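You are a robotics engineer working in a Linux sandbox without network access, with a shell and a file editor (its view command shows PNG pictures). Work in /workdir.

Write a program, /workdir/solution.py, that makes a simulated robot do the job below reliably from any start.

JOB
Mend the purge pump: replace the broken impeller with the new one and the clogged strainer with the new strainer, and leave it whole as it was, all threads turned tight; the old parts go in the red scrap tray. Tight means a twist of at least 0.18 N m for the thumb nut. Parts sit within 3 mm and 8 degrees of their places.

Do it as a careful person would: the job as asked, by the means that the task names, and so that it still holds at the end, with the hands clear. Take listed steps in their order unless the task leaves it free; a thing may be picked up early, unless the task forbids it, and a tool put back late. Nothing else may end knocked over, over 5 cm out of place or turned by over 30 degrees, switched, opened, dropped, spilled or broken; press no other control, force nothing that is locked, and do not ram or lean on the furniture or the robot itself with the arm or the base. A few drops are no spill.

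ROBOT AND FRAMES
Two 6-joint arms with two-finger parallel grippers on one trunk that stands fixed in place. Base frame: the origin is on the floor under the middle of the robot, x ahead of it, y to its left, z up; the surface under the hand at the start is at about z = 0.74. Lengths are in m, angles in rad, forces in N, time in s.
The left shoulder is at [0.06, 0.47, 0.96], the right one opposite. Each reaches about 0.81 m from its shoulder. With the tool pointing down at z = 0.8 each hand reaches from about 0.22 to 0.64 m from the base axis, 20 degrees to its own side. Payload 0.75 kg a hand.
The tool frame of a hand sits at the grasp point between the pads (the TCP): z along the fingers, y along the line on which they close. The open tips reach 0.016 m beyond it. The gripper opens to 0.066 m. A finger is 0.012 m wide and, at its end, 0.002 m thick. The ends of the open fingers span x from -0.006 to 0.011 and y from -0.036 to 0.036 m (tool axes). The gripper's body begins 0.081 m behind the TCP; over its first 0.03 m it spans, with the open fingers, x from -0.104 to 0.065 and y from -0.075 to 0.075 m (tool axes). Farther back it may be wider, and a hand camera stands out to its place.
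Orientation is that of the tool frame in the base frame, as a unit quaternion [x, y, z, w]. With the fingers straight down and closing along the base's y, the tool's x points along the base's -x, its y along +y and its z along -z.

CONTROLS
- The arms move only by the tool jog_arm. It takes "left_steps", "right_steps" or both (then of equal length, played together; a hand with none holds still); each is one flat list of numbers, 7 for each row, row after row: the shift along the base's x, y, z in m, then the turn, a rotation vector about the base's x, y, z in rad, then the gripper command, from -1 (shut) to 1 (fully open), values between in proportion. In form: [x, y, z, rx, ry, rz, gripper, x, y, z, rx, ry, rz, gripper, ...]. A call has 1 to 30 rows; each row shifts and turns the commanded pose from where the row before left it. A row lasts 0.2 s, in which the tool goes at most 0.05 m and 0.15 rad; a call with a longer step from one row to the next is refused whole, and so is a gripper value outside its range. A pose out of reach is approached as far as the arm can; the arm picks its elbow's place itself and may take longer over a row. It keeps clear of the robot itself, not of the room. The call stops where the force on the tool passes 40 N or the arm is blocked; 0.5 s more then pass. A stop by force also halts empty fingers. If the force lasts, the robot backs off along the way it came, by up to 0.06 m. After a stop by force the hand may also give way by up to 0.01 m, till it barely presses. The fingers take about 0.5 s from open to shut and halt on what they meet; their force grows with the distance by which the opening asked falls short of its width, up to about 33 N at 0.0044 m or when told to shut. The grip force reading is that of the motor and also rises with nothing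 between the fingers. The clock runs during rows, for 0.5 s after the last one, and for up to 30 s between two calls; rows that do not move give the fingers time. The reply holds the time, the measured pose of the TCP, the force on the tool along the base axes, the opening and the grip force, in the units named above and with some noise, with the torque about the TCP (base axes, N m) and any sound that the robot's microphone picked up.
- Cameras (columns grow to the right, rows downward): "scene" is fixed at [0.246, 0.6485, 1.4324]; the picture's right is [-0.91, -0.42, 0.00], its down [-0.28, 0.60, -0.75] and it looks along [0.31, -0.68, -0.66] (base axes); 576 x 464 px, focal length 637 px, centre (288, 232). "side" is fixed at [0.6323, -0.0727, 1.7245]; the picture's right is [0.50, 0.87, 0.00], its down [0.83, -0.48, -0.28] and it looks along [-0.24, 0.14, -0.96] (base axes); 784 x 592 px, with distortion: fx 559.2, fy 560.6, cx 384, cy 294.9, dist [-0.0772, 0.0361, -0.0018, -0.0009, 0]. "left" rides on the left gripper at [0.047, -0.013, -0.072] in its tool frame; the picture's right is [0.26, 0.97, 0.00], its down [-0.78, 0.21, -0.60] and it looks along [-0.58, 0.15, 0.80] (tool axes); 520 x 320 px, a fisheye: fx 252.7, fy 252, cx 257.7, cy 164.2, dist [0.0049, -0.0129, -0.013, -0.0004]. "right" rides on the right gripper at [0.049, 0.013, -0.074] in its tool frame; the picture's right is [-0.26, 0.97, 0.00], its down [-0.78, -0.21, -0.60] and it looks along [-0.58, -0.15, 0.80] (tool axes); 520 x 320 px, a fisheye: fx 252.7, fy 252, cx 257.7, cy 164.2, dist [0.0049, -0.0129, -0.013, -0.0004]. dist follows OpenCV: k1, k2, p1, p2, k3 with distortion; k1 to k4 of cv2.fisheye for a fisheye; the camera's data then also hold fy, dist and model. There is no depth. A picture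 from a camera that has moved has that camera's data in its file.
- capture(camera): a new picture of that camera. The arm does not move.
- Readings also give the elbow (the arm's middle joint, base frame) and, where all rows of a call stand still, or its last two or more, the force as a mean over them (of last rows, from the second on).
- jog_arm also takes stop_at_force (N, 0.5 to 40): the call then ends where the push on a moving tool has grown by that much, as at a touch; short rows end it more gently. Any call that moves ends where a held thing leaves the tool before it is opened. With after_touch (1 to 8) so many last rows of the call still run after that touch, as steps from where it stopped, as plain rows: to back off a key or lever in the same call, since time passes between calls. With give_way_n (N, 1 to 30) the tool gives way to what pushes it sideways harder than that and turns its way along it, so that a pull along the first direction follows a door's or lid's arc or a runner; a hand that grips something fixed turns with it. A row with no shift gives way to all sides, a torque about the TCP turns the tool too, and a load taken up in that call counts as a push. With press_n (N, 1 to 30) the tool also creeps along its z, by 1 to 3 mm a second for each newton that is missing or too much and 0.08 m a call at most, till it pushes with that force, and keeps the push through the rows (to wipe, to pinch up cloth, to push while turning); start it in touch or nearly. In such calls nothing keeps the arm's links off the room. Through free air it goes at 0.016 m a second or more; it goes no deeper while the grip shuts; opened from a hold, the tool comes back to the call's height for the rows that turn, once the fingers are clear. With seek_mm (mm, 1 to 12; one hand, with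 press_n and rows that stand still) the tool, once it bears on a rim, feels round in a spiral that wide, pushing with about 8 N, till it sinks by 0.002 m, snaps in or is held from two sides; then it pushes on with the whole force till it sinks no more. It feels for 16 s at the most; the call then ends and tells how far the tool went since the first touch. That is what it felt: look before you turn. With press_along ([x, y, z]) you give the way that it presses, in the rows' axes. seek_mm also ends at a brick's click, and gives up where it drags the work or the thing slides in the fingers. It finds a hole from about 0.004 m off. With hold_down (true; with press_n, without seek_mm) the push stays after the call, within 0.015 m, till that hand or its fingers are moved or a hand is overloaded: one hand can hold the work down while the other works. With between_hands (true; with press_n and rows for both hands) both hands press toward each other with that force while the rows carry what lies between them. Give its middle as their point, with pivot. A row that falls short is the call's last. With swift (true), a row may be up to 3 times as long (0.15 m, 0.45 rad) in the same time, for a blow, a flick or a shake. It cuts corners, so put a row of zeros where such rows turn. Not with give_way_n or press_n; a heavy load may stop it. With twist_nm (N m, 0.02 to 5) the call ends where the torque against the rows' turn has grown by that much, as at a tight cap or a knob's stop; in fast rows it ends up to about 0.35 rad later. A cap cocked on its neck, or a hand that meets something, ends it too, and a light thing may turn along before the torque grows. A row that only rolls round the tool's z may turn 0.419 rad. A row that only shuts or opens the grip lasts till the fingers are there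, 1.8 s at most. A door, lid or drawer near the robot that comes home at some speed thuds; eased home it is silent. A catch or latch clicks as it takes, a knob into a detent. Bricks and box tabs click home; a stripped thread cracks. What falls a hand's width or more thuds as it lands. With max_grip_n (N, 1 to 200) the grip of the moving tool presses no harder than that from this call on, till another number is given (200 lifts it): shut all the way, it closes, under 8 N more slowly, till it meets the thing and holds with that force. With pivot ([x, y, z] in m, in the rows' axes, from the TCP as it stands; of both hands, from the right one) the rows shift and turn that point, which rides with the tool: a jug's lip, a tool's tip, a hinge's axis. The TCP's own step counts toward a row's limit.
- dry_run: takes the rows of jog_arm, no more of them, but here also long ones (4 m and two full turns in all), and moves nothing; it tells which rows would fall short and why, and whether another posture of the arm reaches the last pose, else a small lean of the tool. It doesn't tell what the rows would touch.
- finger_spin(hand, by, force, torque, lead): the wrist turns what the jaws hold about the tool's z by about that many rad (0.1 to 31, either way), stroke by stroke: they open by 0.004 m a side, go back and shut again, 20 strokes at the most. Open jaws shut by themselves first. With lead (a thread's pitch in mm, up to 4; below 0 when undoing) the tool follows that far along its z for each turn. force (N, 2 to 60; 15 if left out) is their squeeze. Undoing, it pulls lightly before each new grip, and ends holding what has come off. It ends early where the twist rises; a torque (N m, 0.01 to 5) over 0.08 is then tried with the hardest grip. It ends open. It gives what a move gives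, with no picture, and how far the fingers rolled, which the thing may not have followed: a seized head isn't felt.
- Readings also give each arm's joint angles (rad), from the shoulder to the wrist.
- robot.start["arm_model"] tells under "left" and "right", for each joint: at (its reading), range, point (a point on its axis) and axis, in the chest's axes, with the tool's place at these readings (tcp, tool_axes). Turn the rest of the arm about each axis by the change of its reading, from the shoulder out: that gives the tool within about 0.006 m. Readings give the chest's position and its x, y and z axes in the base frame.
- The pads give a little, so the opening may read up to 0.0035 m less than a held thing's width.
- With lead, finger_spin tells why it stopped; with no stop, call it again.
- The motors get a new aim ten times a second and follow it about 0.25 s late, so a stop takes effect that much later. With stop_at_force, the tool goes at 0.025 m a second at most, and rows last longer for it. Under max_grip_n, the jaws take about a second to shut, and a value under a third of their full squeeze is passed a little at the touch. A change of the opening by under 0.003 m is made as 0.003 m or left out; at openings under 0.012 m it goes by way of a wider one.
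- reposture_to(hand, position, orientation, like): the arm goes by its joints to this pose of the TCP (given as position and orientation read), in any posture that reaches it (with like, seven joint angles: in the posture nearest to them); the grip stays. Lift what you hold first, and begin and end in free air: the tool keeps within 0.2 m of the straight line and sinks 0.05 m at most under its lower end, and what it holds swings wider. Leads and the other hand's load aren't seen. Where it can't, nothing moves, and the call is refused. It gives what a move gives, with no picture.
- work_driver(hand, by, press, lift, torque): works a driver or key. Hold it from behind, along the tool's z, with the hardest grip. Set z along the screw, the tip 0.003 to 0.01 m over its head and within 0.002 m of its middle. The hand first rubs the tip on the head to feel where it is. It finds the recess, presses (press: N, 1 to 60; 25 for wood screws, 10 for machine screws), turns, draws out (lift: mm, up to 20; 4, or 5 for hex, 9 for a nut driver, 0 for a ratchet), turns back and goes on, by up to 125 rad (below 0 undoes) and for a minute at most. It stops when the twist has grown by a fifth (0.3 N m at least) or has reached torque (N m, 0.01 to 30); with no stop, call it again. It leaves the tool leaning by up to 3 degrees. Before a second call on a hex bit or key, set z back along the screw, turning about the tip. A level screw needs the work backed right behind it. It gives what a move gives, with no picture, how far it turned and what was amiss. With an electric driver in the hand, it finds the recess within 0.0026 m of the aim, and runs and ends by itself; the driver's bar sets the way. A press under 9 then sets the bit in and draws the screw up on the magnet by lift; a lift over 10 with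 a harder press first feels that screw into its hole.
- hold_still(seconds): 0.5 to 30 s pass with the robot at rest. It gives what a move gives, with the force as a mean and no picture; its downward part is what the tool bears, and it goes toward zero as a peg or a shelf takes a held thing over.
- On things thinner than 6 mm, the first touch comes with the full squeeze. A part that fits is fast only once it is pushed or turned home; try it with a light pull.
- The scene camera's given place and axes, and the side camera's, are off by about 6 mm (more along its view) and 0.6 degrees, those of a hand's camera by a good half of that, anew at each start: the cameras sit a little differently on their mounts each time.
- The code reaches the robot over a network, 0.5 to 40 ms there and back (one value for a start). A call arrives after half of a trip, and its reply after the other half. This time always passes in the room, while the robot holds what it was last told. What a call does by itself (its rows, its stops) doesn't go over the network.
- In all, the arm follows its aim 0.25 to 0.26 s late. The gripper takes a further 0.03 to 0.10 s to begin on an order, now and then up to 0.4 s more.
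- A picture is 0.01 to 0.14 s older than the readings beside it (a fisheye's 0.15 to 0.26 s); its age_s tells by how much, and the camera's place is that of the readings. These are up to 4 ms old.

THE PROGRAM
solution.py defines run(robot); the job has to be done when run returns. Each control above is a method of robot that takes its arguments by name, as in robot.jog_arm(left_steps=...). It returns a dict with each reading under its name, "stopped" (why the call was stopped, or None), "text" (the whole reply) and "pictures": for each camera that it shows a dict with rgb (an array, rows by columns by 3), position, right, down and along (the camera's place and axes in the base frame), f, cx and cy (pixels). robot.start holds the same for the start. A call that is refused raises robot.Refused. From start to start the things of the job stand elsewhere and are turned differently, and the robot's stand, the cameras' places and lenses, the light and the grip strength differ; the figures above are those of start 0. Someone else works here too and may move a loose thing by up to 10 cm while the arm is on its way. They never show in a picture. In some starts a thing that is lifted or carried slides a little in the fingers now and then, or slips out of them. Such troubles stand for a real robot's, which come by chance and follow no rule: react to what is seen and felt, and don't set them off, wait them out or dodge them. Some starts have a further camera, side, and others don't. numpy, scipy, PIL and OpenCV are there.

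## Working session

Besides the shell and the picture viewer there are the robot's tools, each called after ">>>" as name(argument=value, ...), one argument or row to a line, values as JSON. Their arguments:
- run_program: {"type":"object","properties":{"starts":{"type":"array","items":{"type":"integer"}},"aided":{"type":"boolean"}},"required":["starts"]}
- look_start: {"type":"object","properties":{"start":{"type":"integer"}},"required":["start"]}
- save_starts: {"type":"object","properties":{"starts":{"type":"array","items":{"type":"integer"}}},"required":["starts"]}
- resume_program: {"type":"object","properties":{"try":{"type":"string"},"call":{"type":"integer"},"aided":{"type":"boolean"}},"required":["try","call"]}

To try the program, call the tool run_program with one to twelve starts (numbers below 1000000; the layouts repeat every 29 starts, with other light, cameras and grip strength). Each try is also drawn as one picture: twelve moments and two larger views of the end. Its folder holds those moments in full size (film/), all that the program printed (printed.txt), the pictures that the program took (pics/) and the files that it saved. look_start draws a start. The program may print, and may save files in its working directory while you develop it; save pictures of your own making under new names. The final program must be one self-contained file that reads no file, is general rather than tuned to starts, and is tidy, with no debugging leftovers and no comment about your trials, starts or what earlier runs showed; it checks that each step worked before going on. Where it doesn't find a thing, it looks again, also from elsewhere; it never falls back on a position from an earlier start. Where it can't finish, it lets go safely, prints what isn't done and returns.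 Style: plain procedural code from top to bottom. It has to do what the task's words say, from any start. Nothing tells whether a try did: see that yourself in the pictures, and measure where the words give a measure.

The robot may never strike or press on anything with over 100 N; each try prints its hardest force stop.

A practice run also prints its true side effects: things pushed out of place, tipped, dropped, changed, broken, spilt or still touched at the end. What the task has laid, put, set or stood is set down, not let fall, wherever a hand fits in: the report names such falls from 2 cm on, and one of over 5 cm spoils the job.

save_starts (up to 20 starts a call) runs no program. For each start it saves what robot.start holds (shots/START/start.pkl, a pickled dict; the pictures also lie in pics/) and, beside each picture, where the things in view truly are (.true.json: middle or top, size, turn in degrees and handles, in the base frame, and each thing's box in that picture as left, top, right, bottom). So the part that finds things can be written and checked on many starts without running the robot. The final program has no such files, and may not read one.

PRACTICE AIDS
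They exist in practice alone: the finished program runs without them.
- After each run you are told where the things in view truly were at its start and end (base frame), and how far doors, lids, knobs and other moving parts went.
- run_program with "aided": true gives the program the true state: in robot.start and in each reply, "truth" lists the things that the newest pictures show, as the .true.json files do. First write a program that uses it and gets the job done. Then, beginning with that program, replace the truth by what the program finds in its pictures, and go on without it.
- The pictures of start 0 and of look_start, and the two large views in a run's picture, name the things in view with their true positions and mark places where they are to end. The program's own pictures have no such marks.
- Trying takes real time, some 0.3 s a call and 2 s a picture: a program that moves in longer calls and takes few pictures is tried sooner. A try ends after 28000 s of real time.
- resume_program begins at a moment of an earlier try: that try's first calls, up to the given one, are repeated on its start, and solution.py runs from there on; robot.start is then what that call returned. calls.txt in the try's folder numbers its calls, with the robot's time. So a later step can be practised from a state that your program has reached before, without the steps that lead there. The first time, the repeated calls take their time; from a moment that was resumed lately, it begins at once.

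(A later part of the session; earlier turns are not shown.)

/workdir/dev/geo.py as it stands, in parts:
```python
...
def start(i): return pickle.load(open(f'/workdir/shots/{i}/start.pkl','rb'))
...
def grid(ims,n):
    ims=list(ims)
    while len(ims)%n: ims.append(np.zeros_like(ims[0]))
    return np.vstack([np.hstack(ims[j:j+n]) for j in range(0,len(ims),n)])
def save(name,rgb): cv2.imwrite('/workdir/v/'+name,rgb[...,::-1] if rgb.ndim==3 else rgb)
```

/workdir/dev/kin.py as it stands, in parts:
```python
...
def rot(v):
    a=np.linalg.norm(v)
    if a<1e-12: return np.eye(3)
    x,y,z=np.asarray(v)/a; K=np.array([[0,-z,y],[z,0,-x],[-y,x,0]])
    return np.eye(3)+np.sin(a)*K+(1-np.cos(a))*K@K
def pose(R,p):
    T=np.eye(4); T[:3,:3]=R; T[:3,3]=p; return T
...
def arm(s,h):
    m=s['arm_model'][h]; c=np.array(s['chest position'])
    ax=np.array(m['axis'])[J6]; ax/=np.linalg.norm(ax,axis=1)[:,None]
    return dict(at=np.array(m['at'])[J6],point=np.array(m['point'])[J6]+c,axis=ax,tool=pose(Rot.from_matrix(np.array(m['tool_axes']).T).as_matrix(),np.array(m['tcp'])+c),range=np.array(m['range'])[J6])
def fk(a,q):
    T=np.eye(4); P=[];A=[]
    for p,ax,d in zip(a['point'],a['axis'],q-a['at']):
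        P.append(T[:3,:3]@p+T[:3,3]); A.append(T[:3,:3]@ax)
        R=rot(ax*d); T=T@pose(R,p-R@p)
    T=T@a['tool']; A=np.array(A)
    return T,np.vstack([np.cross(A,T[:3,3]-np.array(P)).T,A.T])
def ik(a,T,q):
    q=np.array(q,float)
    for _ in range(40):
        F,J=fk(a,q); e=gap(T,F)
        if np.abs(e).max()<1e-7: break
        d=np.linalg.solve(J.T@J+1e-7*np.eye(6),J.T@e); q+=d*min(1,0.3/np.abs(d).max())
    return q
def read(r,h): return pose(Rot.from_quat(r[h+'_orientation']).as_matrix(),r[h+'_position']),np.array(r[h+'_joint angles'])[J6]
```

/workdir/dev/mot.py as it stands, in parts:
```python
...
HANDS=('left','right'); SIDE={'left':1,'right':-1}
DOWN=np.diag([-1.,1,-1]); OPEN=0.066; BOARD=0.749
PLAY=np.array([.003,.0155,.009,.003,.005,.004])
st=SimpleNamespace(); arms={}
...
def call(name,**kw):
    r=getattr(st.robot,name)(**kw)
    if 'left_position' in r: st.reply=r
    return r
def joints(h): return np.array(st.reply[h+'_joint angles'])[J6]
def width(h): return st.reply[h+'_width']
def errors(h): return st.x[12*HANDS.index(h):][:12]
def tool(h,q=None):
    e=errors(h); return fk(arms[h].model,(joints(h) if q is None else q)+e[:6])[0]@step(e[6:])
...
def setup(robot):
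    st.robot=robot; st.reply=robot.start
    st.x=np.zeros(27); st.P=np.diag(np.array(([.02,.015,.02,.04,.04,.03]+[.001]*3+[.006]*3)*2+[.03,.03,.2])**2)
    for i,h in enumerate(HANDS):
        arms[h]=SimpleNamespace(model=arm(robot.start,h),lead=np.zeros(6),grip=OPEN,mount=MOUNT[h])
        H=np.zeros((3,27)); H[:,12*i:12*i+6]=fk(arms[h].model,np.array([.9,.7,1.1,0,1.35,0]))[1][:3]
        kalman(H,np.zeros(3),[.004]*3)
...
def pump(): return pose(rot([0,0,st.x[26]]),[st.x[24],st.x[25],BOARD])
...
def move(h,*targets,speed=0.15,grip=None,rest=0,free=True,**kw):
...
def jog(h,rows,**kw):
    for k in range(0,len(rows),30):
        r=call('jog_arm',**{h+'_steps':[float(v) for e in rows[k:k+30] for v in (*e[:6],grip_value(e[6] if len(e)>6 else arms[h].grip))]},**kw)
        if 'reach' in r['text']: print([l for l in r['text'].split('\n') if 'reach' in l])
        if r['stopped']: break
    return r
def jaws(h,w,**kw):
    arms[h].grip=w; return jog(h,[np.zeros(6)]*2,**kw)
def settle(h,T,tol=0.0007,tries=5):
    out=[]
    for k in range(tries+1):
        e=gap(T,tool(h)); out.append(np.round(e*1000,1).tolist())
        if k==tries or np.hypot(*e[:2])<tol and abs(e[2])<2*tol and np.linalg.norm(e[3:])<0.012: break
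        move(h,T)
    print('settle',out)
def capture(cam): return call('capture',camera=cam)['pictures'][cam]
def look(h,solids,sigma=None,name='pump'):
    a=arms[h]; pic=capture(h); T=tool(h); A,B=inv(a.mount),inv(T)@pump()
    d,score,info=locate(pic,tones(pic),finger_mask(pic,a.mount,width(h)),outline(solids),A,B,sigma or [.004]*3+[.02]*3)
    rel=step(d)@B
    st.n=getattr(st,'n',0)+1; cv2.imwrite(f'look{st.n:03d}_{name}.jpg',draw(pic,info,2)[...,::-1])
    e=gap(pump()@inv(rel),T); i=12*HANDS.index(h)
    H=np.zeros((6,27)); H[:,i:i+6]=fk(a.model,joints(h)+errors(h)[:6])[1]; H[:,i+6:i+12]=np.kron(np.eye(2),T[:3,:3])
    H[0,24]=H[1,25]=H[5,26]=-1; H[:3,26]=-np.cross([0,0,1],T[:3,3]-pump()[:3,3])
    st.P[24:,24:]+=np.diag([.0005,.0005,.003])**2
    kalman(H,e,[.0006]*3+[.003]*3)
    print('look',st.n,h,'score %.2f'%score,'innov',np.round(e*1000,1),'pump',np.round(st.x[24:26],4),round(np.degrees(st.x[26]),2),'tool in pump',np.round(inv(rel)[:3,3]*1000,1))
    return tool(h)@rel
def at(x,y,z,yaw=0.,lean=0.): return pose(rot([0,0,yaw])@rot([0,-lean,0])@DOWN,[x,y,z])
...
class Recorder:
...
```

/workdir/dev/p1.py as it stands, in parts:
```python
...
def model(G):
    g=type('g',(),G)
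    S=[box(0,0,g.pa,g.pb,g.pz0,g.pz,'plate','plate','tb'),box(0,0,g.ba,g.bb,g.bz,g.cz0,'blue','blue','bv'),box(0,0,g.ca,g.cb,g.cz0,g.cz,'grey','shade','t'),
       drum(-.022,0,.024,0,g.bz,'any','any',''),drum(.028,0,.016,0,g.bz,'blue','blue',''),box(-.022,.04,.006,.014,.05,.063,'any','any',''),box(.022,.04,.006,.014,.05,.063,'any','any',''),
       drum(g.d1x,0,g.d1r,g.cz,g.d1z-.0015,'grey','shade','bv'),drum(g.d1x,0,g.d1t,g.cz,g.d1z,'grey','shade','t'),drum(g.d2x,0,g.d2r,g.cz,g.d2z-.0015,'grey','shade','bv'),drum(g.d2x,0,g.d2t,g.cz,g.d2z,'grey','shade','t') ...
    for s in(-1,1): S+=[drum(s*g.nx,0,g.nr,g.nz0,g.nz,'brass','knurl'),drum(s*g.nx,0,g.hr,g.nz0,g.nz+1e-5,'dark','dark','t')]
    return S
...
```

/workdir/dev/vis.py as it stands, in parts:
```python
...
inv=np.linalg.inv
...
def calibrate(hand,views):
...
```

```bash
cd /workdir; cat $(ls -d runs/* | tail -1)/printed.txt | head -34
```

```text
look 1 left score 0.78 innov [  2.    1.2  -1.8  33.4 -32.7   7.2] pump [0.4 0. ] -71.65 tool in pump [-42.  -27.7 165.7]
look 2 left score 0.69 innov [ 1.4  0.5 -0.2 -4.6  5.6  2.4] pump [0.4 0. ] -71.4 tool in pump [-50.5 -16.2 147.2]
look 3 left score 0.71 innov [ 0.8 -0.1  0.2  2.8 -2.7  0.4] pump [0.4 0. ] -70.72 tool in pump [-68.5  -0.2 119.1]
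settle [[1.1, -2.3, -4.1, -21.6, 0.5, 5.9], [0.8, -0.6, 0.5, -5.3, -1.5, 1.6], [1.1, 0.1, 1.0, -0.7, -2.8, -1.9], [-1.5, 0.7, -1.5, 4.0, -0.6, -0.3], [-0.4, -0.7, 0.3, -0.4, 2.0, -3.5], [0.8, 1.2, -0.6, -2.3, 2.9, 2.3]]
settle [[0.9, -1.4, 2.1, -0.4, -8.0, 4.5], [-2.2, 1.1, -1.1, 6.5, 2.7, -7.4], [2.2, -1.0, 0.6, -6.1, -2.0, 5.2], [-0.8, 3.2, -1.7, 6.8, 7.4, 1.2], [2.1, -3.0, 1.4, -8.8, -8.5, 1.6], [-3.0, 0.5, -1.8, 5.6, 8.9, -11.0]]
look 4 left score 0.67 innov [-0.1  0.4  0.5  1.9 -0.6  1.6] pump [0.4 0. ] -70.85 tool in pump [-64.9   2.5  97.2]
  > time: 31.9 | left_position: [0.3555, 0.0652, 0.8483] | left_wrist_force: [-5.4, 6.9, 1.2] | left_ft_torque: [0.1, 0.15, -0.03] | left_width: 0.04 | left_gripper_force: 0.1 | left joints allow a turn about the tool's z of: [4.189, -1.745] q [0.923, 0.62, 0.0, 1.37, 0.045, 1.131, 1.264]
  > time: 101.6 | left_position: [0.3556, 0.0642, 0.8556] | left_wrist_force: [-3.3, 3.3, -0.9] | left_mean force: [-2.78, 4.36, -0.1] | left_ft_torque: [-0.06, 0.01, 0.09] | left_width: 0.0658 | left_gripper_force: 0.0 | fingers rolled: -1.501 | strokes: 4 q [0.929, 0.613, 0.0, 1.356, 0.035, 1.15, 1.684]
[('purge pump body', [0.379, 0.003, 0.793], -70.0, 0), ('thumb nut', [0.357, 0.065, 0.833], 13.0, 0), ('thumb nut', [0.401, -0.059, 0.832], -70.0, 0)] [-62.9   1.6 104.1]
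  > time: 129.0 | left_position: [0.354, 0.0645, 0.8532] | left_wrist_force: [2.0, -4.3, 1.6] | left_ft_torque: [0.33, -0.07, -0.16] | left_width: 0.0252 | left_gripper_force: 22.2 | fingers rolled: -0.925 | strokes: 4 | stopped: the arm has no room for the strokes q [0.925, 0.611, 0.0, 1.367, 0.052, 1.141, 3.056]
[('purge pump body', [0.379, 0.003, 0.793], -71.0, 0), ('thumb nut', [0.357, 0.065, 0.833], 63.0, 0), ('thumb nut', [0.401, -0.059, 0.832], -71.0, 0)] [-63.3   0.1 102.1]
  > time: 131.2 | left_position: [0.3521, 0.0682, 0.8625] | left_wrist_force: [3.0, -5.9, -19.2] | left_ft_torque: [-0.14, -0.23, 0.02] | left_width: 0.0249 | left_gripper_force: 31.9 | left joints allow a turn about the tool's z of: [6.109, 0.0] q [0.922, 0.609, 0.0, 1.337, 0.056, 1.211, 3.063]
STOP stopped in row 4 (left hand): the force on the tool passed its limit at 40 N (the readings are from after the stop); the commanded pose is now the measured one
['right hand out of reach, approached as far as the arm can: row 5 (row 5: the arm would meet the other arm; short by 0.003 m and 0.0 rad)']
look 5 right score 0.73 innov [  1.7 -18.1   1.5  39.8  10.8 -23.6] pump [0.4 0. ] -69.82 tool in pump [ 61.9 -35.1 170. ]
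['right hand out of reach, approached as far as the arm can: row 8 (row 8: the arm would meet the other arm; short by 0.003 m and 0.105 rad)']
look 6 right score 0.72 innov [-1.   1.1  1.3  6.4 -2.6  1.3] pump [0.4 0. ] -69.78 tool in pump [ 53.4 -27.5 157.8]
look 7 right score 0.65 innov [-0.2  2.  -0.8 -1.2  2.2 -0.9] pump [0.4 0. ] -70.39 tool in pump [ 65.9   0.5 124.9]
settle [[-0.4, -0.2, -9.9, -10.2, -2.3, -0.4], [0.8, -1.3, 1.1, 4.5, 3.4, 2.4], [-1.0, 0.1, 1.1, -0.3, -2.8, -5.7], [0.1, -0.3, 0.6, -0.3, -2.7, 2.3]]
settle [[1.0, 1.1, -1.4, 1.1, -2.7, -1.1], [-1.9, -2.1, -1.0, -7.3, 12.6, -2.2], [2.2, 0.6, 1.2, 7.5, -9.0, -2.8], [-1.1, 0.2, 0.4, -2.1, -0.1, 5.9], [1.5, 1.2, 0.4, 9.7, -4.7, -8.2], [-0.7, -1.0, -0.6, -7.5, 4.2, 5.8]]
look 8 right score 0.66 innov [-1.1  1.6 -0.5 -2.7  2.2  3.1] pump [0.4 0. ] -70.62 tool in pump [64.   0.4 95.7]
  > time: 153.2 | right_position: [0.394, -0.0391, 0.8429] | right_wrist_force: [7.8, 12.3, -2.1] | right_ft_torque: [-0.12, 0.08, 0.03] | right_width: 0.04 | right_gripper_force: 0.0 | right joints allow a turn about the tool's z of: [3.142, -0.175] | stops so far: 1, the hardest at 40 N q [0.925, 0.813, 0.0, 1.03, -0.038, 1.314, -0.171]
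  > time: 193.6 | right_position: [0.4056, -0.0482, 0.8442] | right_wrist_force: [0.5, -2.3, 0.7] | right_ft_torque: [-0.09, 0.2, -0.1] | right_width: 0.023 | right_gripper_force: 23.3 | stops so far: 1, the hardest at 40 N | fingers rolled: -0.035 | strokes: 3 | stopped: the arm has no room for the strokes q [0.892, 0.798, 0.0, 1.054, -0.024, 1.286, -0.871]
[('purge pump body', [0.376, 0.023, 0.793], -66.0, 0), ('thumb nut', [0.35, 0.084, 0.833], 58.0, 0), ('thumb nut', [0.403, -0.037, 0.832], -63.0, 0)] [76.6  8.9 97.3]
['right hand out of reach, approached as far as the arm can: row 1 (row 1: the arm would meet the other arm; short by 0.006 m and 0.017 rad)']
  > time: 194.9 | right_position: [0.4056, -0.0482, 0.8442] | right_wrist_force: [2.9, 2.3, -1.8] | right_ft_torque: [-0.28, 0.01, 0.0] | right_width: 0.023 | right_gripper_force: 32.9 | right hand out of reach, approached as far as the arm can: row 1 (row 1: the arm would meet the other arm; short by 0.006 m and 0.017 rad) | right joints allow a turn about the tool's z of: [0.0, -0.175] | stops so far: 1, the hardest at 40 N q [0.892, 0.798, 0.0, 1.054, -0.023, 1.286, -0.874]
STOP stopped in row 6 (right hand): the held thing left the tool; the commanded pose is now the measured one
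```

```bash
cd /workdir/dev; cat > jl.py <<'E'
from geo import *
from kin import *
import sys
np.set_printoptions(precision=0,suppress=True,linewidth=200,formatter={'float':lambda x:'%5.0f'%x})
def series(f,h):
    s,L=pickle.load(open(f,'rb'))[:2]; a=arm(s,h); C,q=read(s,h); C=fk(a,q)[0]; qc=q; out=[]
    for i,(name,kw,r) in enumerate(L):
        if name=='jog_arm' and h+'_steps' in kw:
            R=np.array(kw[h+'_steps']).reshape(-1,7); path=[]
            for e in R: C=pose(rot(e[3:6])@C[:3,:3],C[:3,3]+e[:3]); qc=ik(a,C,qc); path.append(qc)
            out.append((i+1,np.array(path),read(r,h)[1],r))
        elif name=='finger_spin' and kw['hand']==h: break
    return out
if __name__=='__main__':
    o=series(sys.argv[1],sys.argv[2])
    for a,b in zip(o,o[1:]): print('%3d %2d'%(b[0],len(b[1])),'dqc',(b[1][-1]-a[1][-1])*1000,'dq',(b[2]-a[2])*1000,'lead',(b[1][-1]-b[2])*1000)
E
python3 jl.py ../runs/005_start0/log.pkl left
```

```text
  3 12 dqc [  524   805  -627   -13  -138   530] dq [  529   791  -596   -21  -159   537] lead [    1    17   -17    -3     4     4]
  4  2 dqc [    0     0     0     0     0     0] dq [    0     0     0     0     0     0] lead [    1    17   -17    -3     4     4]
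  6  2 dqc [    0     0     0     0     0     0] dq [    0     0    -2     0     0     0] lead [    1    17   -15    -3     4     4]
  8  2 dqc [    0     0     0     0     0     0] dq [    0     2     0     0     0     0] lead [    1    15   -15    -3     4     4]
 10  7 dqc [  265   259  -450     3   166   613] dq [  270   258  -440    -9   161   615] lead [   -4    16   -25     9     9     2]
 12 12 dqc [  -49    -8    86    71   -67 -1065] dq [  -56    -2    66    86   -59 -1063] lead [    3    10    -5    -6     1    -0]
 14 11 dqc [  -34   -37   118   -24  -110   964] dq [  -28   -17   129   -35  -116   961] lead [   -4    -9   -17     5     7     3]
 16  2 dqc [   -4    32    12    20   -30   -11] dq [   -3     3    11    12   -26    -3] lead [   -5    20   -16    13     3    -6]
 17  2 dqc [   -1   -30    -1     2    -4    -1] dq [    0     0     2     4    -5     2] lead [   -6   -10   -19    11     4    -8]
 18  2 dqc [   -1    -0   -19    -6    11    -2] dq [   -4     0    -9     1     4    -6] lead [   -4   -11   -28     5    11    -5]
 19  2 dqc [    9    -1    25    -3   -13    11] dq [    2    -2    10    -5    -6     7] lead [    3   -10   -13     6     4    -0]
 20  2 dqc [    1    31   -21     8    13   -11] dq [    5     2    -7    -2     6     0] lead [   -1    19   -27    16    11   -12]
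 21  5 dqc [  -10    27    45     4   -63    -5] dq [   -7    28    32    11   -55   -14] lead [   -4    17   -14    10     3    -2]
 22  2 dqc [    9   -31   -25   -13    12    18] dq [    0     0   -12    -5     0    14] lead [    4   -13   -27     2    14     2]
 23  2 dqc [    3    -1    24    -2     2   -12] dq [    6    -3    12    -4     4    -5] lead [    1   -12   -15     4    12    -5]
 24  2 dqc [   -9    31   -24     6   -12     9] dq [    0     3   -14     0    -5     4] lead [   -8    16   -24    10     5     0]
 25  2 dqc [   -3   -31    26     2    13   -11] dq [   -4    -3    17     4     8    -6] lead [   -7   -12   -15     8    10    -5]
 26  2 dqc [    7    31   -27    -6   -15    11] dq [   -2     0   -12    -6   -10    13] lead [    2    19   -30     8     5    -7]
```

```bash
cd /workdir/dev; python3 - <<'E'
s=open('mot.py').read()
s=s.replace("PLAY=np.array([.003,.0155,.009,.003,.005,.004])","PLAY=np.array([.003,.015,.0065,.0035,.004,.004])")
a=s.index("def settle"); b=s.index("def capture")
s=s[:a]+'''SLOP=np.array([.002,.002,.004,.0015,.002,.002])
def settle(h,T,tol=0.0005,tol_z=0.0015,tol_tilt=0.015,tol_yaw=0.02,tries=5):
    a=arms[h]; out=[]; scale=1/np.array([tol,tol,tol_z,tol_tilt,tol_tilt,tol_yaw])
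    for k in range(tries+1):
        q=joints(h); e=gap(T,tool(h)); out.append(np.round(e*1000,1).tolist()); e=e*scale
        if k==tries or np.abs(e).max()<1: break
        J=fk(a.model,q+errors(h)[:6])[1]*scale[:,None]; best=None
        for pick in range(1,64):
            use=(pick>>np.arange(6))&1>0; dq=np.zeros(6); dq[use]=np.linalg.lstsq(J[:,use],e,rcond=None)[0]
            cost=((e-J@dq)**2).sum()+((J*SLOP*use*np.where(dq*a.lead<0,1.3,.7))**2).sum()
            if best is None or cost<best[0]: best=cost,dq
        dq=best[1]; lead=np.where(dq!=0,np.sign(dq)*PLAY,a.lead); dq=dq*0.85
        e=gap(fk(a.model,q+dq+lead)[0],fk(a.model,q+a.lead)[0])
        jog(h,[e/2]*2)
        a.lead=np.clip(q+dq+lead-joints(h),-PLAY,PLAY)
    print('settle',out)
'''+s[b:]
s=s.replace("np.round(st.x[24:26],4),","np.round(st.x[24:26],4).tolist(),")
open('mot.py','w').write(s)
E
cd ..; cat > solution.py <<'E'
import sys,time; sys.path.insert(0,'/workdir/dev')
from mot import *
from p1 import model
G=pickle.load(open('/workdir/dev/p2.pkl','rb'))[0]
def run(robot):
    robot=Recorder(robot); t=time.time()
    sys.stdout=open('out.txt','w',1)
    try: main(robot)
    finally: pickle.dump((robot.start,robot.log,{k:v for k,v in vars(st).items() if k!='robot'},arms),open('log.pkl','wb')); print('real',time.time()-t)
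def show(h,tag):
    r=st.reply; print('  ',len(st.robot.log),tag,r['time'],'tool',np.round((inv(pump())@tool(h))[:3,3]*1000,1),'q5',joints(h)[5],'w',width(h),r[h+'_gripper_force'],'F',r[h+'_wrist_force'],'M',r[h+'_ft_torque'],r['stopped'] or '',[l for l in r['text'].split('\n') if 'sound' in l or 'heard' in l] or '')
def tr(h):
    q=call('capture',camera=h); print([(t['centre'],t['yaw'],t['tilt']) for t in q['truth'] if t['name'] in('thumb nut','purge pump body')])
def main(robot):
    setup(robot)
    b=[t for t in robot.start['truth'] if t['name']=='purge pump body'][0]
    st.x[24:]=*b['centre'][:2],np.radians(b['yaw'])
    for h in HANDS: move(h,at(.28,.42*SIDE[h],1.0))
    S=model(G)
    h='left' if b['yaw']==-70 else 'right'
    sg=SIDE[h]
    move(h,at(.38,st.x[25]+sg*.17,.92),rest=1); V=[]
    for w in (OPEN,.02):
        jaws(h,w); V.append((capture(h),width(h)))
    arms[h].mount=calibrate(h,V)
    move(h,pump()@at(-sg*.04,-.03,.17,np.pi/2),grip=OPEN,rest=1); look(h,S,[.008]*3+[.05]*3)
    span=np.pi if sg>0 else np.pi/2
    yaw=0.0 if sg>0 else np.pi-span/2
    move(h,pump()@at(-sg*.066,0,.125,np.pi/2 if sg>0 else yaw),grip=.036,rest=1); W=look(h,S)
    move(h,W@at(-sg*.066,0,.115,yaw)); settle(h,W@at(-sg*.066,0,.115,yaw)); 
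    move(h,W@at(-sg*.066,0,.095,yaw),speed=.03); settle(h,W@at(-sg*.066,0,.095,yaw)); W=look(h,S)
    show(h,'start')
    for k in range(14 if sg>0 else 22):
        jaws(h,0.0); show(h,'shut')
        z=fk(arms[h].model,joints(h))[0][:3,2]; n=int(np.ceil(span/.4))
        if k==0:
            for j in range(5): jog(h,[np.r_[0,0,0,-z*.04]]); show(h,'break')
            jog(h,[np.r_[0,0,0,-z*(span-.2)/n]]*n)
        else: jog(h,[np.r_[0,0,0,-z*span/n]]*n)
        show(h,'turned')
        if k%2 or sg>0:
            z0=tool(h)[2,3]; jog(h,[np.r_[0,0,.008,0,0,0]]*3); show(h,'pull'); tr(h)
            if tool(h)[2,3]-z0>.006 and -st.reply[h+'_wrist_force'][2]<6:
                jog(h,[np.r_[0,0,.004,0,0,0]]*3); show(h,'pull more'); tr(h)
                if tool(h)[2,3]-z0>.016 and -st.reply[h+'_wrist_force'][2]<6: break
                jog(h,[np.r_[0,0,-.004,0,0,0]]*3)
            jog(h,[np.r_[0,0,-.008,0,0,0]]*3); show(h,'eased')
        jaws(h,.034)
        jog(h,[np.r_[0,0,0,z*span/n]]*n); show(h,'back')
E
```

```text
(no output)
```

>>> run_program(
  starts=[0,3],
  aided=true,
)

```text
start 0: the program ran to its end; ended at 142 s after 115 calls; force stops 0; side effects: none; picture: runs/006_start0/film.png
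truly, at the start (base frame, m): purge pump body middle [0.377, 0.006, 0.793], turned -70.0 degrees; new impeller middle [0.442, 0.201, 0.762], turned -112.0 degrees; new strainer middle [0.416, -0.16, 0.763], turned -87.0 degrees; pump cover middle [0.377, 0.006, 0.826], turned -70.0 degrees; thumb nut middle [0.355, 0.068, 0.832], turned -70.0 degrees; thumb nut middle [0.399, -0.056, 0.832], turned -70.0 degrees; red scrap tray top [0.557, -0.109, 0.753], turned 28.0 degrees; purge pump parts board middle [0.43, -0.02, 0.744], turned -90.0 degrees; red scrap tray middle [0.557, -0.109, 0.761], turned 28.0 degrees; folded teal t-shirt middle [0.373, -0.458, 0.771], turned -89.0 degrees; folded teal t-shirt middle [0.367, -0.452, 0.75], turned -91.0 degrees; red long-sleeved top middle [0.5, 0.398, 0.768], its own corners (two of the hem, then the upper outer ends) [[0.513, 0.314, 0.744], [0.469, 0.323, 0.741], [0.427, 0.402, 0.755], [0.498, 0.458, 0.755]], the middle of its top edge [0.419, 0.419, 0.753], 15% lying open
truly, at the end (base frame, m): purge pump body middle [0.345, 0.023, 0.793], turned -78.0 degrees; new impeller middle [0.465, 0.183, 0.762], turned -110.0 degrees; new strainer middle [0.453, -0.179, 0.763], turned -85.0 degrees; pump cover middle [0.345, 0.022, 0.827], turned -78.0 degrees; thumb nut middle [0.331, 0.087, 0.836], turned -141.0 degrees; thumb nut middle [0.359, -0.041, 0.832], turned -78.0 degrees; red scrap tray top [0.584, -0.121, 0.753], turned 31.0 degrees; purge pump parts board middle [0.462, -0.038, 0.744], turned -88.0 degrees; folded teal t-shirt middle [0.376, -0.466, 0.771], turned -88.0 degrees; folded teal t-shirt middle [0.37, -0.461, 0.75], turned -91.0 degrees; red scrap tray middle [0.584, -0.121, 0.761], turned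 31.0 degrees; red long-sleeved top middle [0.5, 0.398, 0.768], its own corners (two of the hem, then the upper outer ends) [[0.513, 0.314, 0.744], [0.469, 0.323, 0.741], [0.427, 0.402, 0.755], [0.498, 0.458, 0.755]], the middle of its top edge [0.419, 0.419, 0.753], 15% lying open; yellow t-shirt middle [0.594, -0.445, 0.769], its own corners (two of the hem, then the upper outer ends) [[0.642, -0.465, 0.742], [0.576, -0.459, 0.741], [0.508, -0.465, 0.741], [0.659, -0.407, 0.741]], the middle of its top edge [0.539, -0.43, 0.762], 20% lying open

start 3: the program ran to its end; ended at 159 s after 146 calls; force stops 0; side effects: pp nut1 is still touched; pp cover is still touched; picture: runs/006_start3/film.png
truly, at the start (base frame, m): purge pump body middle [0.388, 0.005, 0.793], turned -72.0 degrees; new impeller middle [0.521, 0.227, 0.762], turned -70.0 degrees; new strainer middle [0.373, 0.224, 0.763], turned 51.0 degrees; pump cover middle [0.388, 0.005, 0.826], turned -72.0 degrees; thumb nut middle [0.368, 0.068, 0.832], turned -72.0 degrees; thumb nut middle [0.407, -0.058, 0.832], turned -72.0 degrees; red scrap tray top [0.5, -0.205, 0.753], turned -90.0 degrees; purge pump parts board middle [0.43, 0.03, 0.744], turned -90.0 degrees; red scrap tray middle [0.5, -0.205, 0.761], turned -90.0 degrees; folded teal t-shirt middle [0.373, -0.408, 0.771], turned -89.0 degrees
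truly, at the end (base frame, m): purge pump body middle [0.392, -0.005, 0.793], turned -69.0 degrees; new impeller middle [0.519, 0.227, 0.762], turned -70.0 degrees; new strainer middle [0.371, 0.225, 0.763], turned 51.0 degrees; pump cover middle [0.392, -0.005, 0.827], turned -69.0 degrees; thumb nut middle [0.369, 0.056, 0.832], turned -69.0 degrees; thumb nut middle [0.416, -0.067, 0.837], turned 114.0 degrees; red scrap tray top [0.496, -0.204, 0.753], turned -90.0 degrees; purge pump parts board middle [0.427, 0.031, 0.744], turned -90.0 degrees; red scrap tray middle [0.496, -0.204, 0.761], turned -90.0 degrees; red long-sleeved top middle [0.5, 0.448, 0.768], its own corners (two of the hem, then the upper outer ends) [[0.513, 0.364, 0.744], [0.469, 0.373, 0.741], [0.427, 0.452, 0.755], [0.498, 0.508, 0.755]], the middle of its top edge [0.419, 0.469, 0.753], 15% lying open; folded teal t-shirt middle [0.373, -0.408, 0.771], turned -89.0 degrees; folded teal t-shirt middle [0.367, -0.402, 0.75], turned -91.0 degrees; yellow t-shirt middle [0.594, -0.395, 0.769], its own corners (two of the hem, then the upper outer ends) [[0.642, -0.415, 0.742], [0.576, -0.409, 0.741], [0.508, -0.415, 0.741], [0.659, -0.357, 0.741]], the middle of its top edge [0.539, -0.38, 0.762], 20% lying open; purge pump leaflet middle [0.801, 0.036, 0.873], turned -71.0 degrees
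```

```bash
cd /workdir; cat runs/006_start0/out.txt | head -62; tail -1 runs/006_start0/out.txt
```

```text
look 1 left score 0.78 innov [  1.9   1.6  -1.6  34.9 -33.3   6.5] pump [0.3747, 0.0053] -71.65 tool in pump [-43.2 -27.6 164. ]
look 2 left score 0.67 innov [ 1.4 -0.5 -0.3 -1.1  1.8  3. ] pump [0.375, 0.0058] -70.51 tool in pump [-65.8   3.6 128.2]
settle [[2.3, -2.0, 4.4, -12.3, -36.6, 4.2], [1.0, -0.6, 0.7, -4.3, -29.2, -8.4], [-0.4, 0.0, -0.4, -1.7, -22.7, -5.0], [-0.6, 0.3, -0.4, 0.0, -21.5, 2.0], [-0.7, 0.5, -1.3, 1.7, -20.3, 7.0], [0.2, -0.8, -2.4, -4.0, -24.5, 0.1]]
settle [[-0.9, 1.3, -2.2, 7.3, 3.8, 2.9], [-0.3, 0.5, -0.6, 4.9, 2.1, 2.9]]
look 3 left score 0.71 innov [ 1.5  0.9 -0.6 -0.1  9.4  6.3] pump [0.3735, 0.0062] -70.59 tool in pump [-65.9   1.6  95.1]
   20 start 26.0 tool [-65.9   1.4  95.5] q5 -0.316 w 0.0358 0.1 F [0.6, 0.5, 2.1] M [-0.11, -0.12, 0.03]  
   21 shut 27.5 tool [-67.7   0.9  93.6] q5 -0.316 w 0.0249 32.9 F [-2.9, 4.1, 2.4] M [-0.25, -0.06, 0.04]  
   22 break 28.2 tool [-67.7   0.8  93.6] q5 -0.284 w 0.0249 33.1 F [2.5, -4.0, 5.6] M [0.11, 0.2, -0.14]  
   23 break 28.9 tool [-67.3   0.9  93.6] q5 -0.243 w 0.0249 32.8 F [0.6, 1.0, 5.9] M [0.0, 0.05, -0.07]  
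   24 break 29.7 tool [-67.3   0.6  93.6] q5 -0.202 w 0.0249 33.1 F [-0.6, 1.2, 5.9] M [-0.02, 0.06, -0.09]  
   25 break 30.4 tool [-67.2   0.3  93.6] q5 -0.157 w 0.0249 32.7 F [-0.3, -0.2, 3.9] M [-0.13, 0.02, -0.09]  
   26 break 31.2 tool [-67.2   0.2  93.6] q5 -0.122 w 0.0249 32.8 F [2.9, -2.3, 5.9] M [-0.01, 0.13, -0.07]  
   27 turned 33.3 tool [-63.5   0.1  94.3] q5 2.82 w 0.0249 32.7 F [4.3, -5.8, 2.1] M [0.01, 0.26, -0.06]  
   28 pull 34.4 tool [-73.   -3.8  94.7] q5 2.831 w 0.0249 33.4 F [-0.2, -0.6, -14.4] M [-0.27, -0.27, 0.02]  
[([0.372, 0.015, 0.793], -69.0, 0), ([0.348, 0.076, 0.833], 110.0, 0), ([0.395, -0.047, 0.833], -69.0, 0)]
   30 eased 35.6 tool [-71.3  -3.3  94.2] q5 2.831 w 0.0249 33.6 F [-3.1, 3.3, 13.3] M [0.33, 0.13, -0.01]  
   32 back 38.9 tool [-68.9  -0.7  90.2] q5 -0.293 w 0.0339 0.1 F [1.0, -0.3, 3.3] M [0.12, -0.09, 0.03]  
   33 shut 40.0 tool [-69.2  -1.8  89.7] q5 -0.3 w 0.0246 32.9 F [2.4, -4.2, 4.0] M [0.18, 0.31, 0.04]  
   34 turned 42.2 tool [-74.9  -2.6  91. ] q5 2.817 w 0.0244 33.3 F [-11.5, 15.7, 5.3] M [-0.1, -0.17, -0.04]  
   35 pull 43.3 tool [-72.8  -2.4  98.2] q5 2.831 w 0.0244 32.9 F [-2.8, 3.0, -14.0] M [-0.17, -0.18, 0.04]  
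[([0.374, 0.011, 0.797], -69.0, 2), ([0.352, 0.071, 0.84], -174.0, 2), ([0.398, -0.052, 0.833], -69.0, 2)]
   37 eased 44.5 tool [-73.7   2.3  91.3] q5 2.829 w 0.0244 33.2 F [-1.2, 3.5, 9.3] M [0.25, 0.2, 0.03]  
   39 back 47.8 tool [-68.4   7.   90.1] q5 -0.298 w 0.0347 0.6 F [5.2, -5.3, 2.3] M [-0.16, -0.17, 0.06]  
   40 shut 48.9 tool [-68.6   4.   90. ] q5 -0.305 w 0.0244 33.3 F [7.0, -7.8, 3.2] M [0.25, 0.19, 0.02]  
   41 turned 51.0 tool [-73.6   3.2  90.7] q5 2.831 w 0.0244 33.6 F [-8.5, 12.6, 1.6] M [-0.2, 0.02, -0.05]  
   42 pull 52.2 tool [-72.8  -2.5  96.3] q5 2.84 w 0.0244 33.3 F [-1.6, 0.4, -15.4] M [-0.13, -0.21, -0.03]  
[([0.374, 0.012, 0.796], -69.0, 2), ([0.351, 0.072, 0.839], -25.0, 2), ([0.397, -0.051, 0.833], -69.0, 2)]
   44 eased 53.4 tool [-73.3   2.8  91.1] q5 2.836 w 0.0244 33.2 F [-1.6, 3.7, 8.0] M [0.18, 0.19, 0.0]  
   46 back 56.6 tool [-69.    4.2  89.7] q5 -0.295 w 0.0344 0.3 F [6.5, -6.7, 5.4] M [0.14, -0.07, 0.02]  
   47 shut 57.8 tool [-69.5   4.1  89.7] q5 -0.302 w 0.0246 32.2 F [2.9, -3.4, 2.2] M [0.09, 0.0, 0.02]  
   48 turned 59.9 tool [-72.9   2.8  90.7] q5 2.831 w 0.0244 33.4 F [-5.5, 10.2, 3.6] M [-0.05, -0.17, -0.06]  
   49 pull 61.1 tool [-72.5  -3.6  97.2] q5 2.84 w 0.0244 32.9 F [-2.6, 1.1, -14.2] M [-0.16, -0.13, -0.02]  
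[([0.373, 0.012, 0.796], -69.0, 2), ([0.35, 0.072, 0.84], 151.0, 2), ([0.397, -0.051, 0.833], -69.0, 2)]
   51 eased 62.2 tool [-73.1   1.5  91.6] q5 2.838 w 0.0244 32.6 F [-2.1, 5.8, 8.6] M [0.21, 0.29, -0.03]  
   53 back 65.3 tool [-69.6   5.6  89.7] q5 -0.298 w 0.0347 1.2 F [5.8, -5.2, 3.6] M [0.14, 0.01, 0.06]  
   54 shut 66.5 tool [-68.7   2.9  89.7] q5 -0.304 w 0.0246 32.8 F [3.8, -4.2, 0.7] M [0.07, 0.02, 0.0]  
   55 turned 68.6 tool [-75.1   2.3  90.3] q5 2.829 w 0.0246 32.8 F [-6.3, 11.5, 4.5] M [-0.07, 0.12, -0.06]  
   56 pull 69.7 tool [-74.1  -3.3  96.3] q5 2.843 w 0.0246 33.5 F [-1.3, 1.5, -14.3] M [-0.11, -0.23, 0.0]  
[([0.373, 0.012, 0.796], -69.0, 2), ([0.351, 0.073, 0.84], -35.0, 2), ([0.397, -0.051, 0.833], -69.0, 2)]
   58 eased 70.9 tool [-72.9   1.   91.3] q5 2.841 w 0.0246 33.1 F [-2.7, 5.8, 5.9] M [0.12, 0.15, -0.01]  
   60 back 74.3 tool [-69.1   5.7  90. ] q5 -0.3 w 0.0339 1.7 F [8.2, -6.3, 4.4] M [0.14, 0.0, 0.04]  
   61 shut 75.4 tool [-69.1   2.8  89.7] q5 -0.304 w 0.0244 33.1 F [3.1, -4.2, 1.5] M [0.07, 0.1, 0.0]  
   62 turned 77.6 tool [-72.7   1.6  90.3] q5 2.827 w 0.0244 33.2 F [-4.5, 8.4, 4.0] M [-0.11, 0.05, -0.04]  
   63 pull 78.7 tool [-73.3  -3.3  96.7] q5 2.841 w 0.0244 33.0 F [-2.2, 2.4, -14.7] M [-0.18, -0.12, 0.0]  
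[([0.373, 0.013, 0.797], -69.0, 2), ([0.35, 0.073, 0.841], 125.0, 2), ([0.397, -0.05, 0.833], -69.0, 2)]
   65 eased 79.9 tool [-74.2   3.1  91.1] q5 2.84 w 0.0244 32.4 F [-1.9, 5.5, 6.8] M [0.23, 0.25, 0.08]  
   67 back 83.3 tool [-69.4   4.2  89.7] q5 -0.305 w 0.0344 0.8 F [1.5, 0.8, 0.6] M [-0.11, -0.22, -0.06]  
   68 shut 84.4 tool [-69.4   4.2  89.7] q5 -0.305 w 0.0246 33.5 F [2.8, -4.1, 1.2] M [0.09, 0.01, 0.02]  
   69 turned 86.5 tool [-74.2   2.6  90.3] q5 2.81 w 0.0241 33.2 F [-9.4, 14.7, 3.0] M [-0.39, -0.11, -0.21]  
   70 pull 87.7 tool [-74.2  -1.3  96.4] q5 2.85 w 0.0241 33.3 F [-1.5, 1.4, -14.4] M [-0.1, -0.16, 0.08]  
[([0.374, 0.014, 0.796], -70.0, 2), ([0.352, 0.074, 0.841], -101.0, 2), ([0.397, -0.05, 0.833], -70.0, 2)]
   72 eased 88.8 tool [-73.1   3.1  90.5] q5 2.833 w 0.0241 33.0 F [-2.3, 6.1, 0.7] M [-0.15, 0.04, -0.13]  
   74 back 92.1 tool [-68.7   5.9  90.1] q5 -0.298 w 0.0342 0.7 F [5.7, -5.2, 4.0] M [0.04, -0.24, -0.01]  
   75 shut 93.3 tool [-69.9   7.6  89.5] q5 -0.305 w 0.0235 33.2 F [5.3, -4.3, 0.3] M [0.12, 0.03, 0.0]  
   76 turned 95.4 tool [-66.8 -10.6  91.4] q5 2.775 w 0.0232 32.7 F [-9.9, 11.7, -0.1] M [-1.06, -0.45, -0.47]  
   77 pull 96.5 tool [-70.9  -9.1  97.1] q5 2.819 w 0.0232 33.0 F [-2.9, 0.7, -13.7] M [-0.24, -0.29, -0.15]  
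[([0.37, 0.015, 0.797], -66.0, 3), ([0.344, 0.073, 0.843], 28.0, 3), ([0.397, -0.048, 0.834], -66.0, 3)]
   79 eased 97.7 tool [-68.3  -7.   91.9] q5 2.827 w 0.0235 32.9 F [-5.8, 5.0, 2.1] M [-0.32, -0.33, -0.12]  
   81 back 101.0 tool [-64.7   3.1  90. ] q5 -0.267 w 0.035 2.3 F [7.7, -10.8, 1.0] M [-0.19, -0.41, 0.29]  
   82 shut 102.1 tool [-64.6  -2.7  89.7] q5 -0.286 w 0.0213 32.9 F [4.6, -7.8, 0.5] M [-0.04, -0.37, 0.12]  
   83 turned 104.5 tool [-65.3 -22.8  90.4] q5 2.819 w 0.0227 32.9 F [-10.6, 6.4, 4.2] M [-0.2, -0.11, -0.17]  
   84 pull 105.6 tool [-74.7  -5.9  94.5] q5 2.834 w 0.0227 32.9 F [-1.7, 2.1, -14.9] M [-0.05, 0.18, 0.03]  
real 628.4959270954132
```

```bash
cd /workdir; head -24 runs/006_start3/out.txt | cut -c1-170; grep -E '^\[' runs/006_start3/out.txt | cut -d'(' -f2,4; tail -6 runs/006_start3/out.txt;  cd dev; python3 -c "
from geo import *
s,L=pickle.load(open('../runs/006_start3/log.pkl','rb'))[:2]
P=[r['pictures']['right']['rgb'] for n,k,r in L if n=='capture']
s,L=pickle.load(open('../runs/006_start0/log.pkl','rb'))[:2]
Q=[r['pictures']['left']['rgb'] for n,k,r in L if n=='capture']
save('a.png',grid([P[4],P[5],P[-1],Q[4],Q[5],Q[9]],3))"
```

```text
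look 1 right score 0.73 innov [  0.   -0.1  -0.1  -6.5 -29.   28.1] pump [0.3902, 0.0058] -72.88 tool in pump [ 38.6 -29.6 168.6]
look 2 right score 0.65 innov [ 0.8  0.7 -0.3 -0.8 12.9 -1.2] pump [0.3896, 0.004] -73.51 tool in pump [ 67.    2.7 123.8]
settle [[1.1, -0.5, 0.7, 0.4, -6.3, -1.4], [0.1, 0.5, -0.3, 2.4, 0.9, 0.9]]
settle [[1.9, 1.9, -1.3, -2.8, 2.4, -5.3], [0.8, 2.3, 1.4, -2.8, 2.5, 5.6], [0.1, 1.1, 3.4, -4.2, 2.4, 3.9], [-0.4, -1.3, 3.4, -16.3, 5.0, 2.7], [-0.6, 0.5, 2.9, -7.4, 6.
look 3 right score 0.65 innov [ 1.2  1.1  0.1 -0.6  5.   1.3] pump [0.3893, 0.0033] -73.76 tool in pump [66.2  1.1 93.7]
   20 start 23.4 tool [66.5  0.6 93.6] q5 -0.213 w 0.0357 0.1 F [-0.4, 0.2, -4.6] M [0.12, -0.16, -0.01]  
   21 shut 24.8 tool [66.   0.5 94.7] q5 -0.211 w 0.0243 33.1 F [-1.5, -0.3, -3.1] M [0.13, -0.2, 0.06]  
   22 break 25.5 tool [65.8  0.2 94.7] q5 -0.239 w 0.0243 32.9 F [-1.4, -0.5, -4.7] M [0.1, -0.25, -0.09]  
   23 break 26.2 tool [66.4  0.6 94.7] q5 -0.278 w 0.0243 32.8 F [-1.2, -1.5, -4.9] M [0.11, -0.29, -0.09]  
   24 break 26.9 tool [66.2  0.5 94.7] q5 -0.323 w 0.0243 33.0 F [-0.5, -1.6, -5.8] M [0.16, -0.29, -0.06]  
   25 break 27.7 tool [66.   0.1 93.6] q5 -0.363 w 0.0243 32.2 F [-1.4, -1.6, -4.7] M [0.12, -0.3, -0.02]  
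   26 break 28.4 tool [66.1  0.2 93.6] q5 -0.412 w 0.0243 32.7 F [3.2, 4.2, -3.9] M [-0.08, -0.15, 0.01]  
   27 turned 29.7 tool [63.4 -1.5 98.6] q5 -1.798 w 0.0243 33.1 F [-8.2, -9.1, -10.1] M [-0.01, -0.03, -0.05]  
   29 back 32.2 tool [67.   3.3 96.9] q5 -0.209 w 0.0342 0.1 F [7.6, 9.4, -1.5] M [0.02, -0.01, -0.08]  
   30 shut 33.3 tool [64.5  1.4 97.9] q5 -0.208 w 0.0243 33.2 F [7.0, 7.0, -0.2] M [-0.08, 0.11, 0.03]  
   31 turned 34.6 tool [63.8 -2.2 99.5] q5 -1.798 w 0.0243 32.7 F [-7.6, -8.2, -3.6] M [0.01, -0.13, 0.0]  
   32 pull 35.7 tool [ 59.9  -7.7 109.3] q5 -1.801 w 0.0243 32.7 F [-6.6, -3.1, -15.0] M [-0.02, -0.12, -0.02]  
[([0.384, 0.003, 0.799], -75.0, 4), ([0.366, 0.069, 0.834], -75.0, 4), ([0.401, -0.058, 0.843], 77.0, 4)]
   34 eased 36.8 tool [ 64.1   0.5 104.2] q5 -1.805 w 0.0243 32.6 F [0.3, 0.0, -5.3] M [-0.02, 0.28, -0.04]  
   36 back 39.3 tool [66.   2.8 98. ] q5 -0.209 w 0.0346 0.1 F [6.3, 7.7, -1.7] M [-0.06, 0.11, 0.0]  
   37 shut 40.4 tool [67.3  3.6 98. ] q5 -0.208 w 0.0243 32.8 F [5.7, 6.8, 0.7] M [0.01, 0.02, -0.01]  
   38 turned 41.7 tool [66.4 -1.3 99.4] q5 -1.796 w 0.0243 33.0 F [-9.5, -11.1, -3.5] M [0.21, -0.26, -0.05]  
   40 back 44.1 tool [67.2  3.2 98.5] q5 -0.215 w 0.0346 0.0 F [1.9, 3.0, -3.1] M [0.19, -0.04, -0.07]  
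   41 shut 45.6 tool [66.4  2.9 98.5] q5 -0.208 w 0.0243 33.0 F [3.8, 4.3, -1.0] M [0.08, -0.03, -0.01]  
[0.384, 0.003, 0.799], -75.0, 4), ([0.401, -0.058, 0.843], 77.0, 4)]
[0.386, 0.002, 0.8], -74.0, 5), ([0.403, -0.058, 0.845], -103.0, 5)]
[0.387, 0.0, 0.799], -73.0, 4), ([0.405, -0.06, 0.845], 77.0, 4)]
[0.386, -0.001, 0.8], -74.0, 4), ([0.404, -0.061, 0.846], -103.0, 4)]
[0.387, -0.001, 0.8], -73.0, 5), ([0.406, -0.06, 0.847], 77.0, 5)]
[0.387, -0.001, 0.8], -73.0, 5), ([0.405, -0.06, 0.848], -132.0, 5)]
[0.388, -0.002, 0.799], -72.0, 4), ([0.407, -0.062, 0.846], 17.0, 4)]
[0.388, -0.003, 0.8], -72.0, 4), ([0.407, -0.062, 0.848], 166.0, 4)]
[0.388, -0.003, 0.8], -71.0, 5), ([0.408, -0.062, 0.849], -68.0, 5)]
[0.388, -0.003, 0.8], -71.0, 5), ([0.408, -0.062, 0.849], 70.0, 5)]
[0.387, -0.003, 0.801], -72.0, 5), ([0.407, -0.062, 0.85], 167.0, 5)]
   141 turned 154.2 tool [ 70.6   1.5 100.5] q5 -1.794 w 0.0243 32.9 F [-9.6, -12.7, -8.5] M [0.12, -0.26, -0.03]  
   142 pull 155.3 tool [ 65.6  -3.2 111.8] q5 -1.796 w 0.0243 33.1 F [-6.6, -6.1, -13.2] M [0.01, -0.08, -0.01]  
[([0.387, -0.003, 0.801], -72.0, 5), ([0.365, 0.063, 0.834], -72.0, 5), ([0.407, -0.062, 0.85], 167.0, 5)]
   144 eased 156.4 tool [ 69.4   3.5 104.3] q5 -1.801 w 0.0243 32.9 F [1.7, -1.8, -3.5] M [0.08, 0.23, 0.0]  
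   146 back 159.4 tool [70.4  4.9 97.8] q5 -0.234 w 0.0353 3.2 F [6.1, 4.5, -2.2] M [0.12, -0.05, 0.12]  
real 547.6111471652985
```

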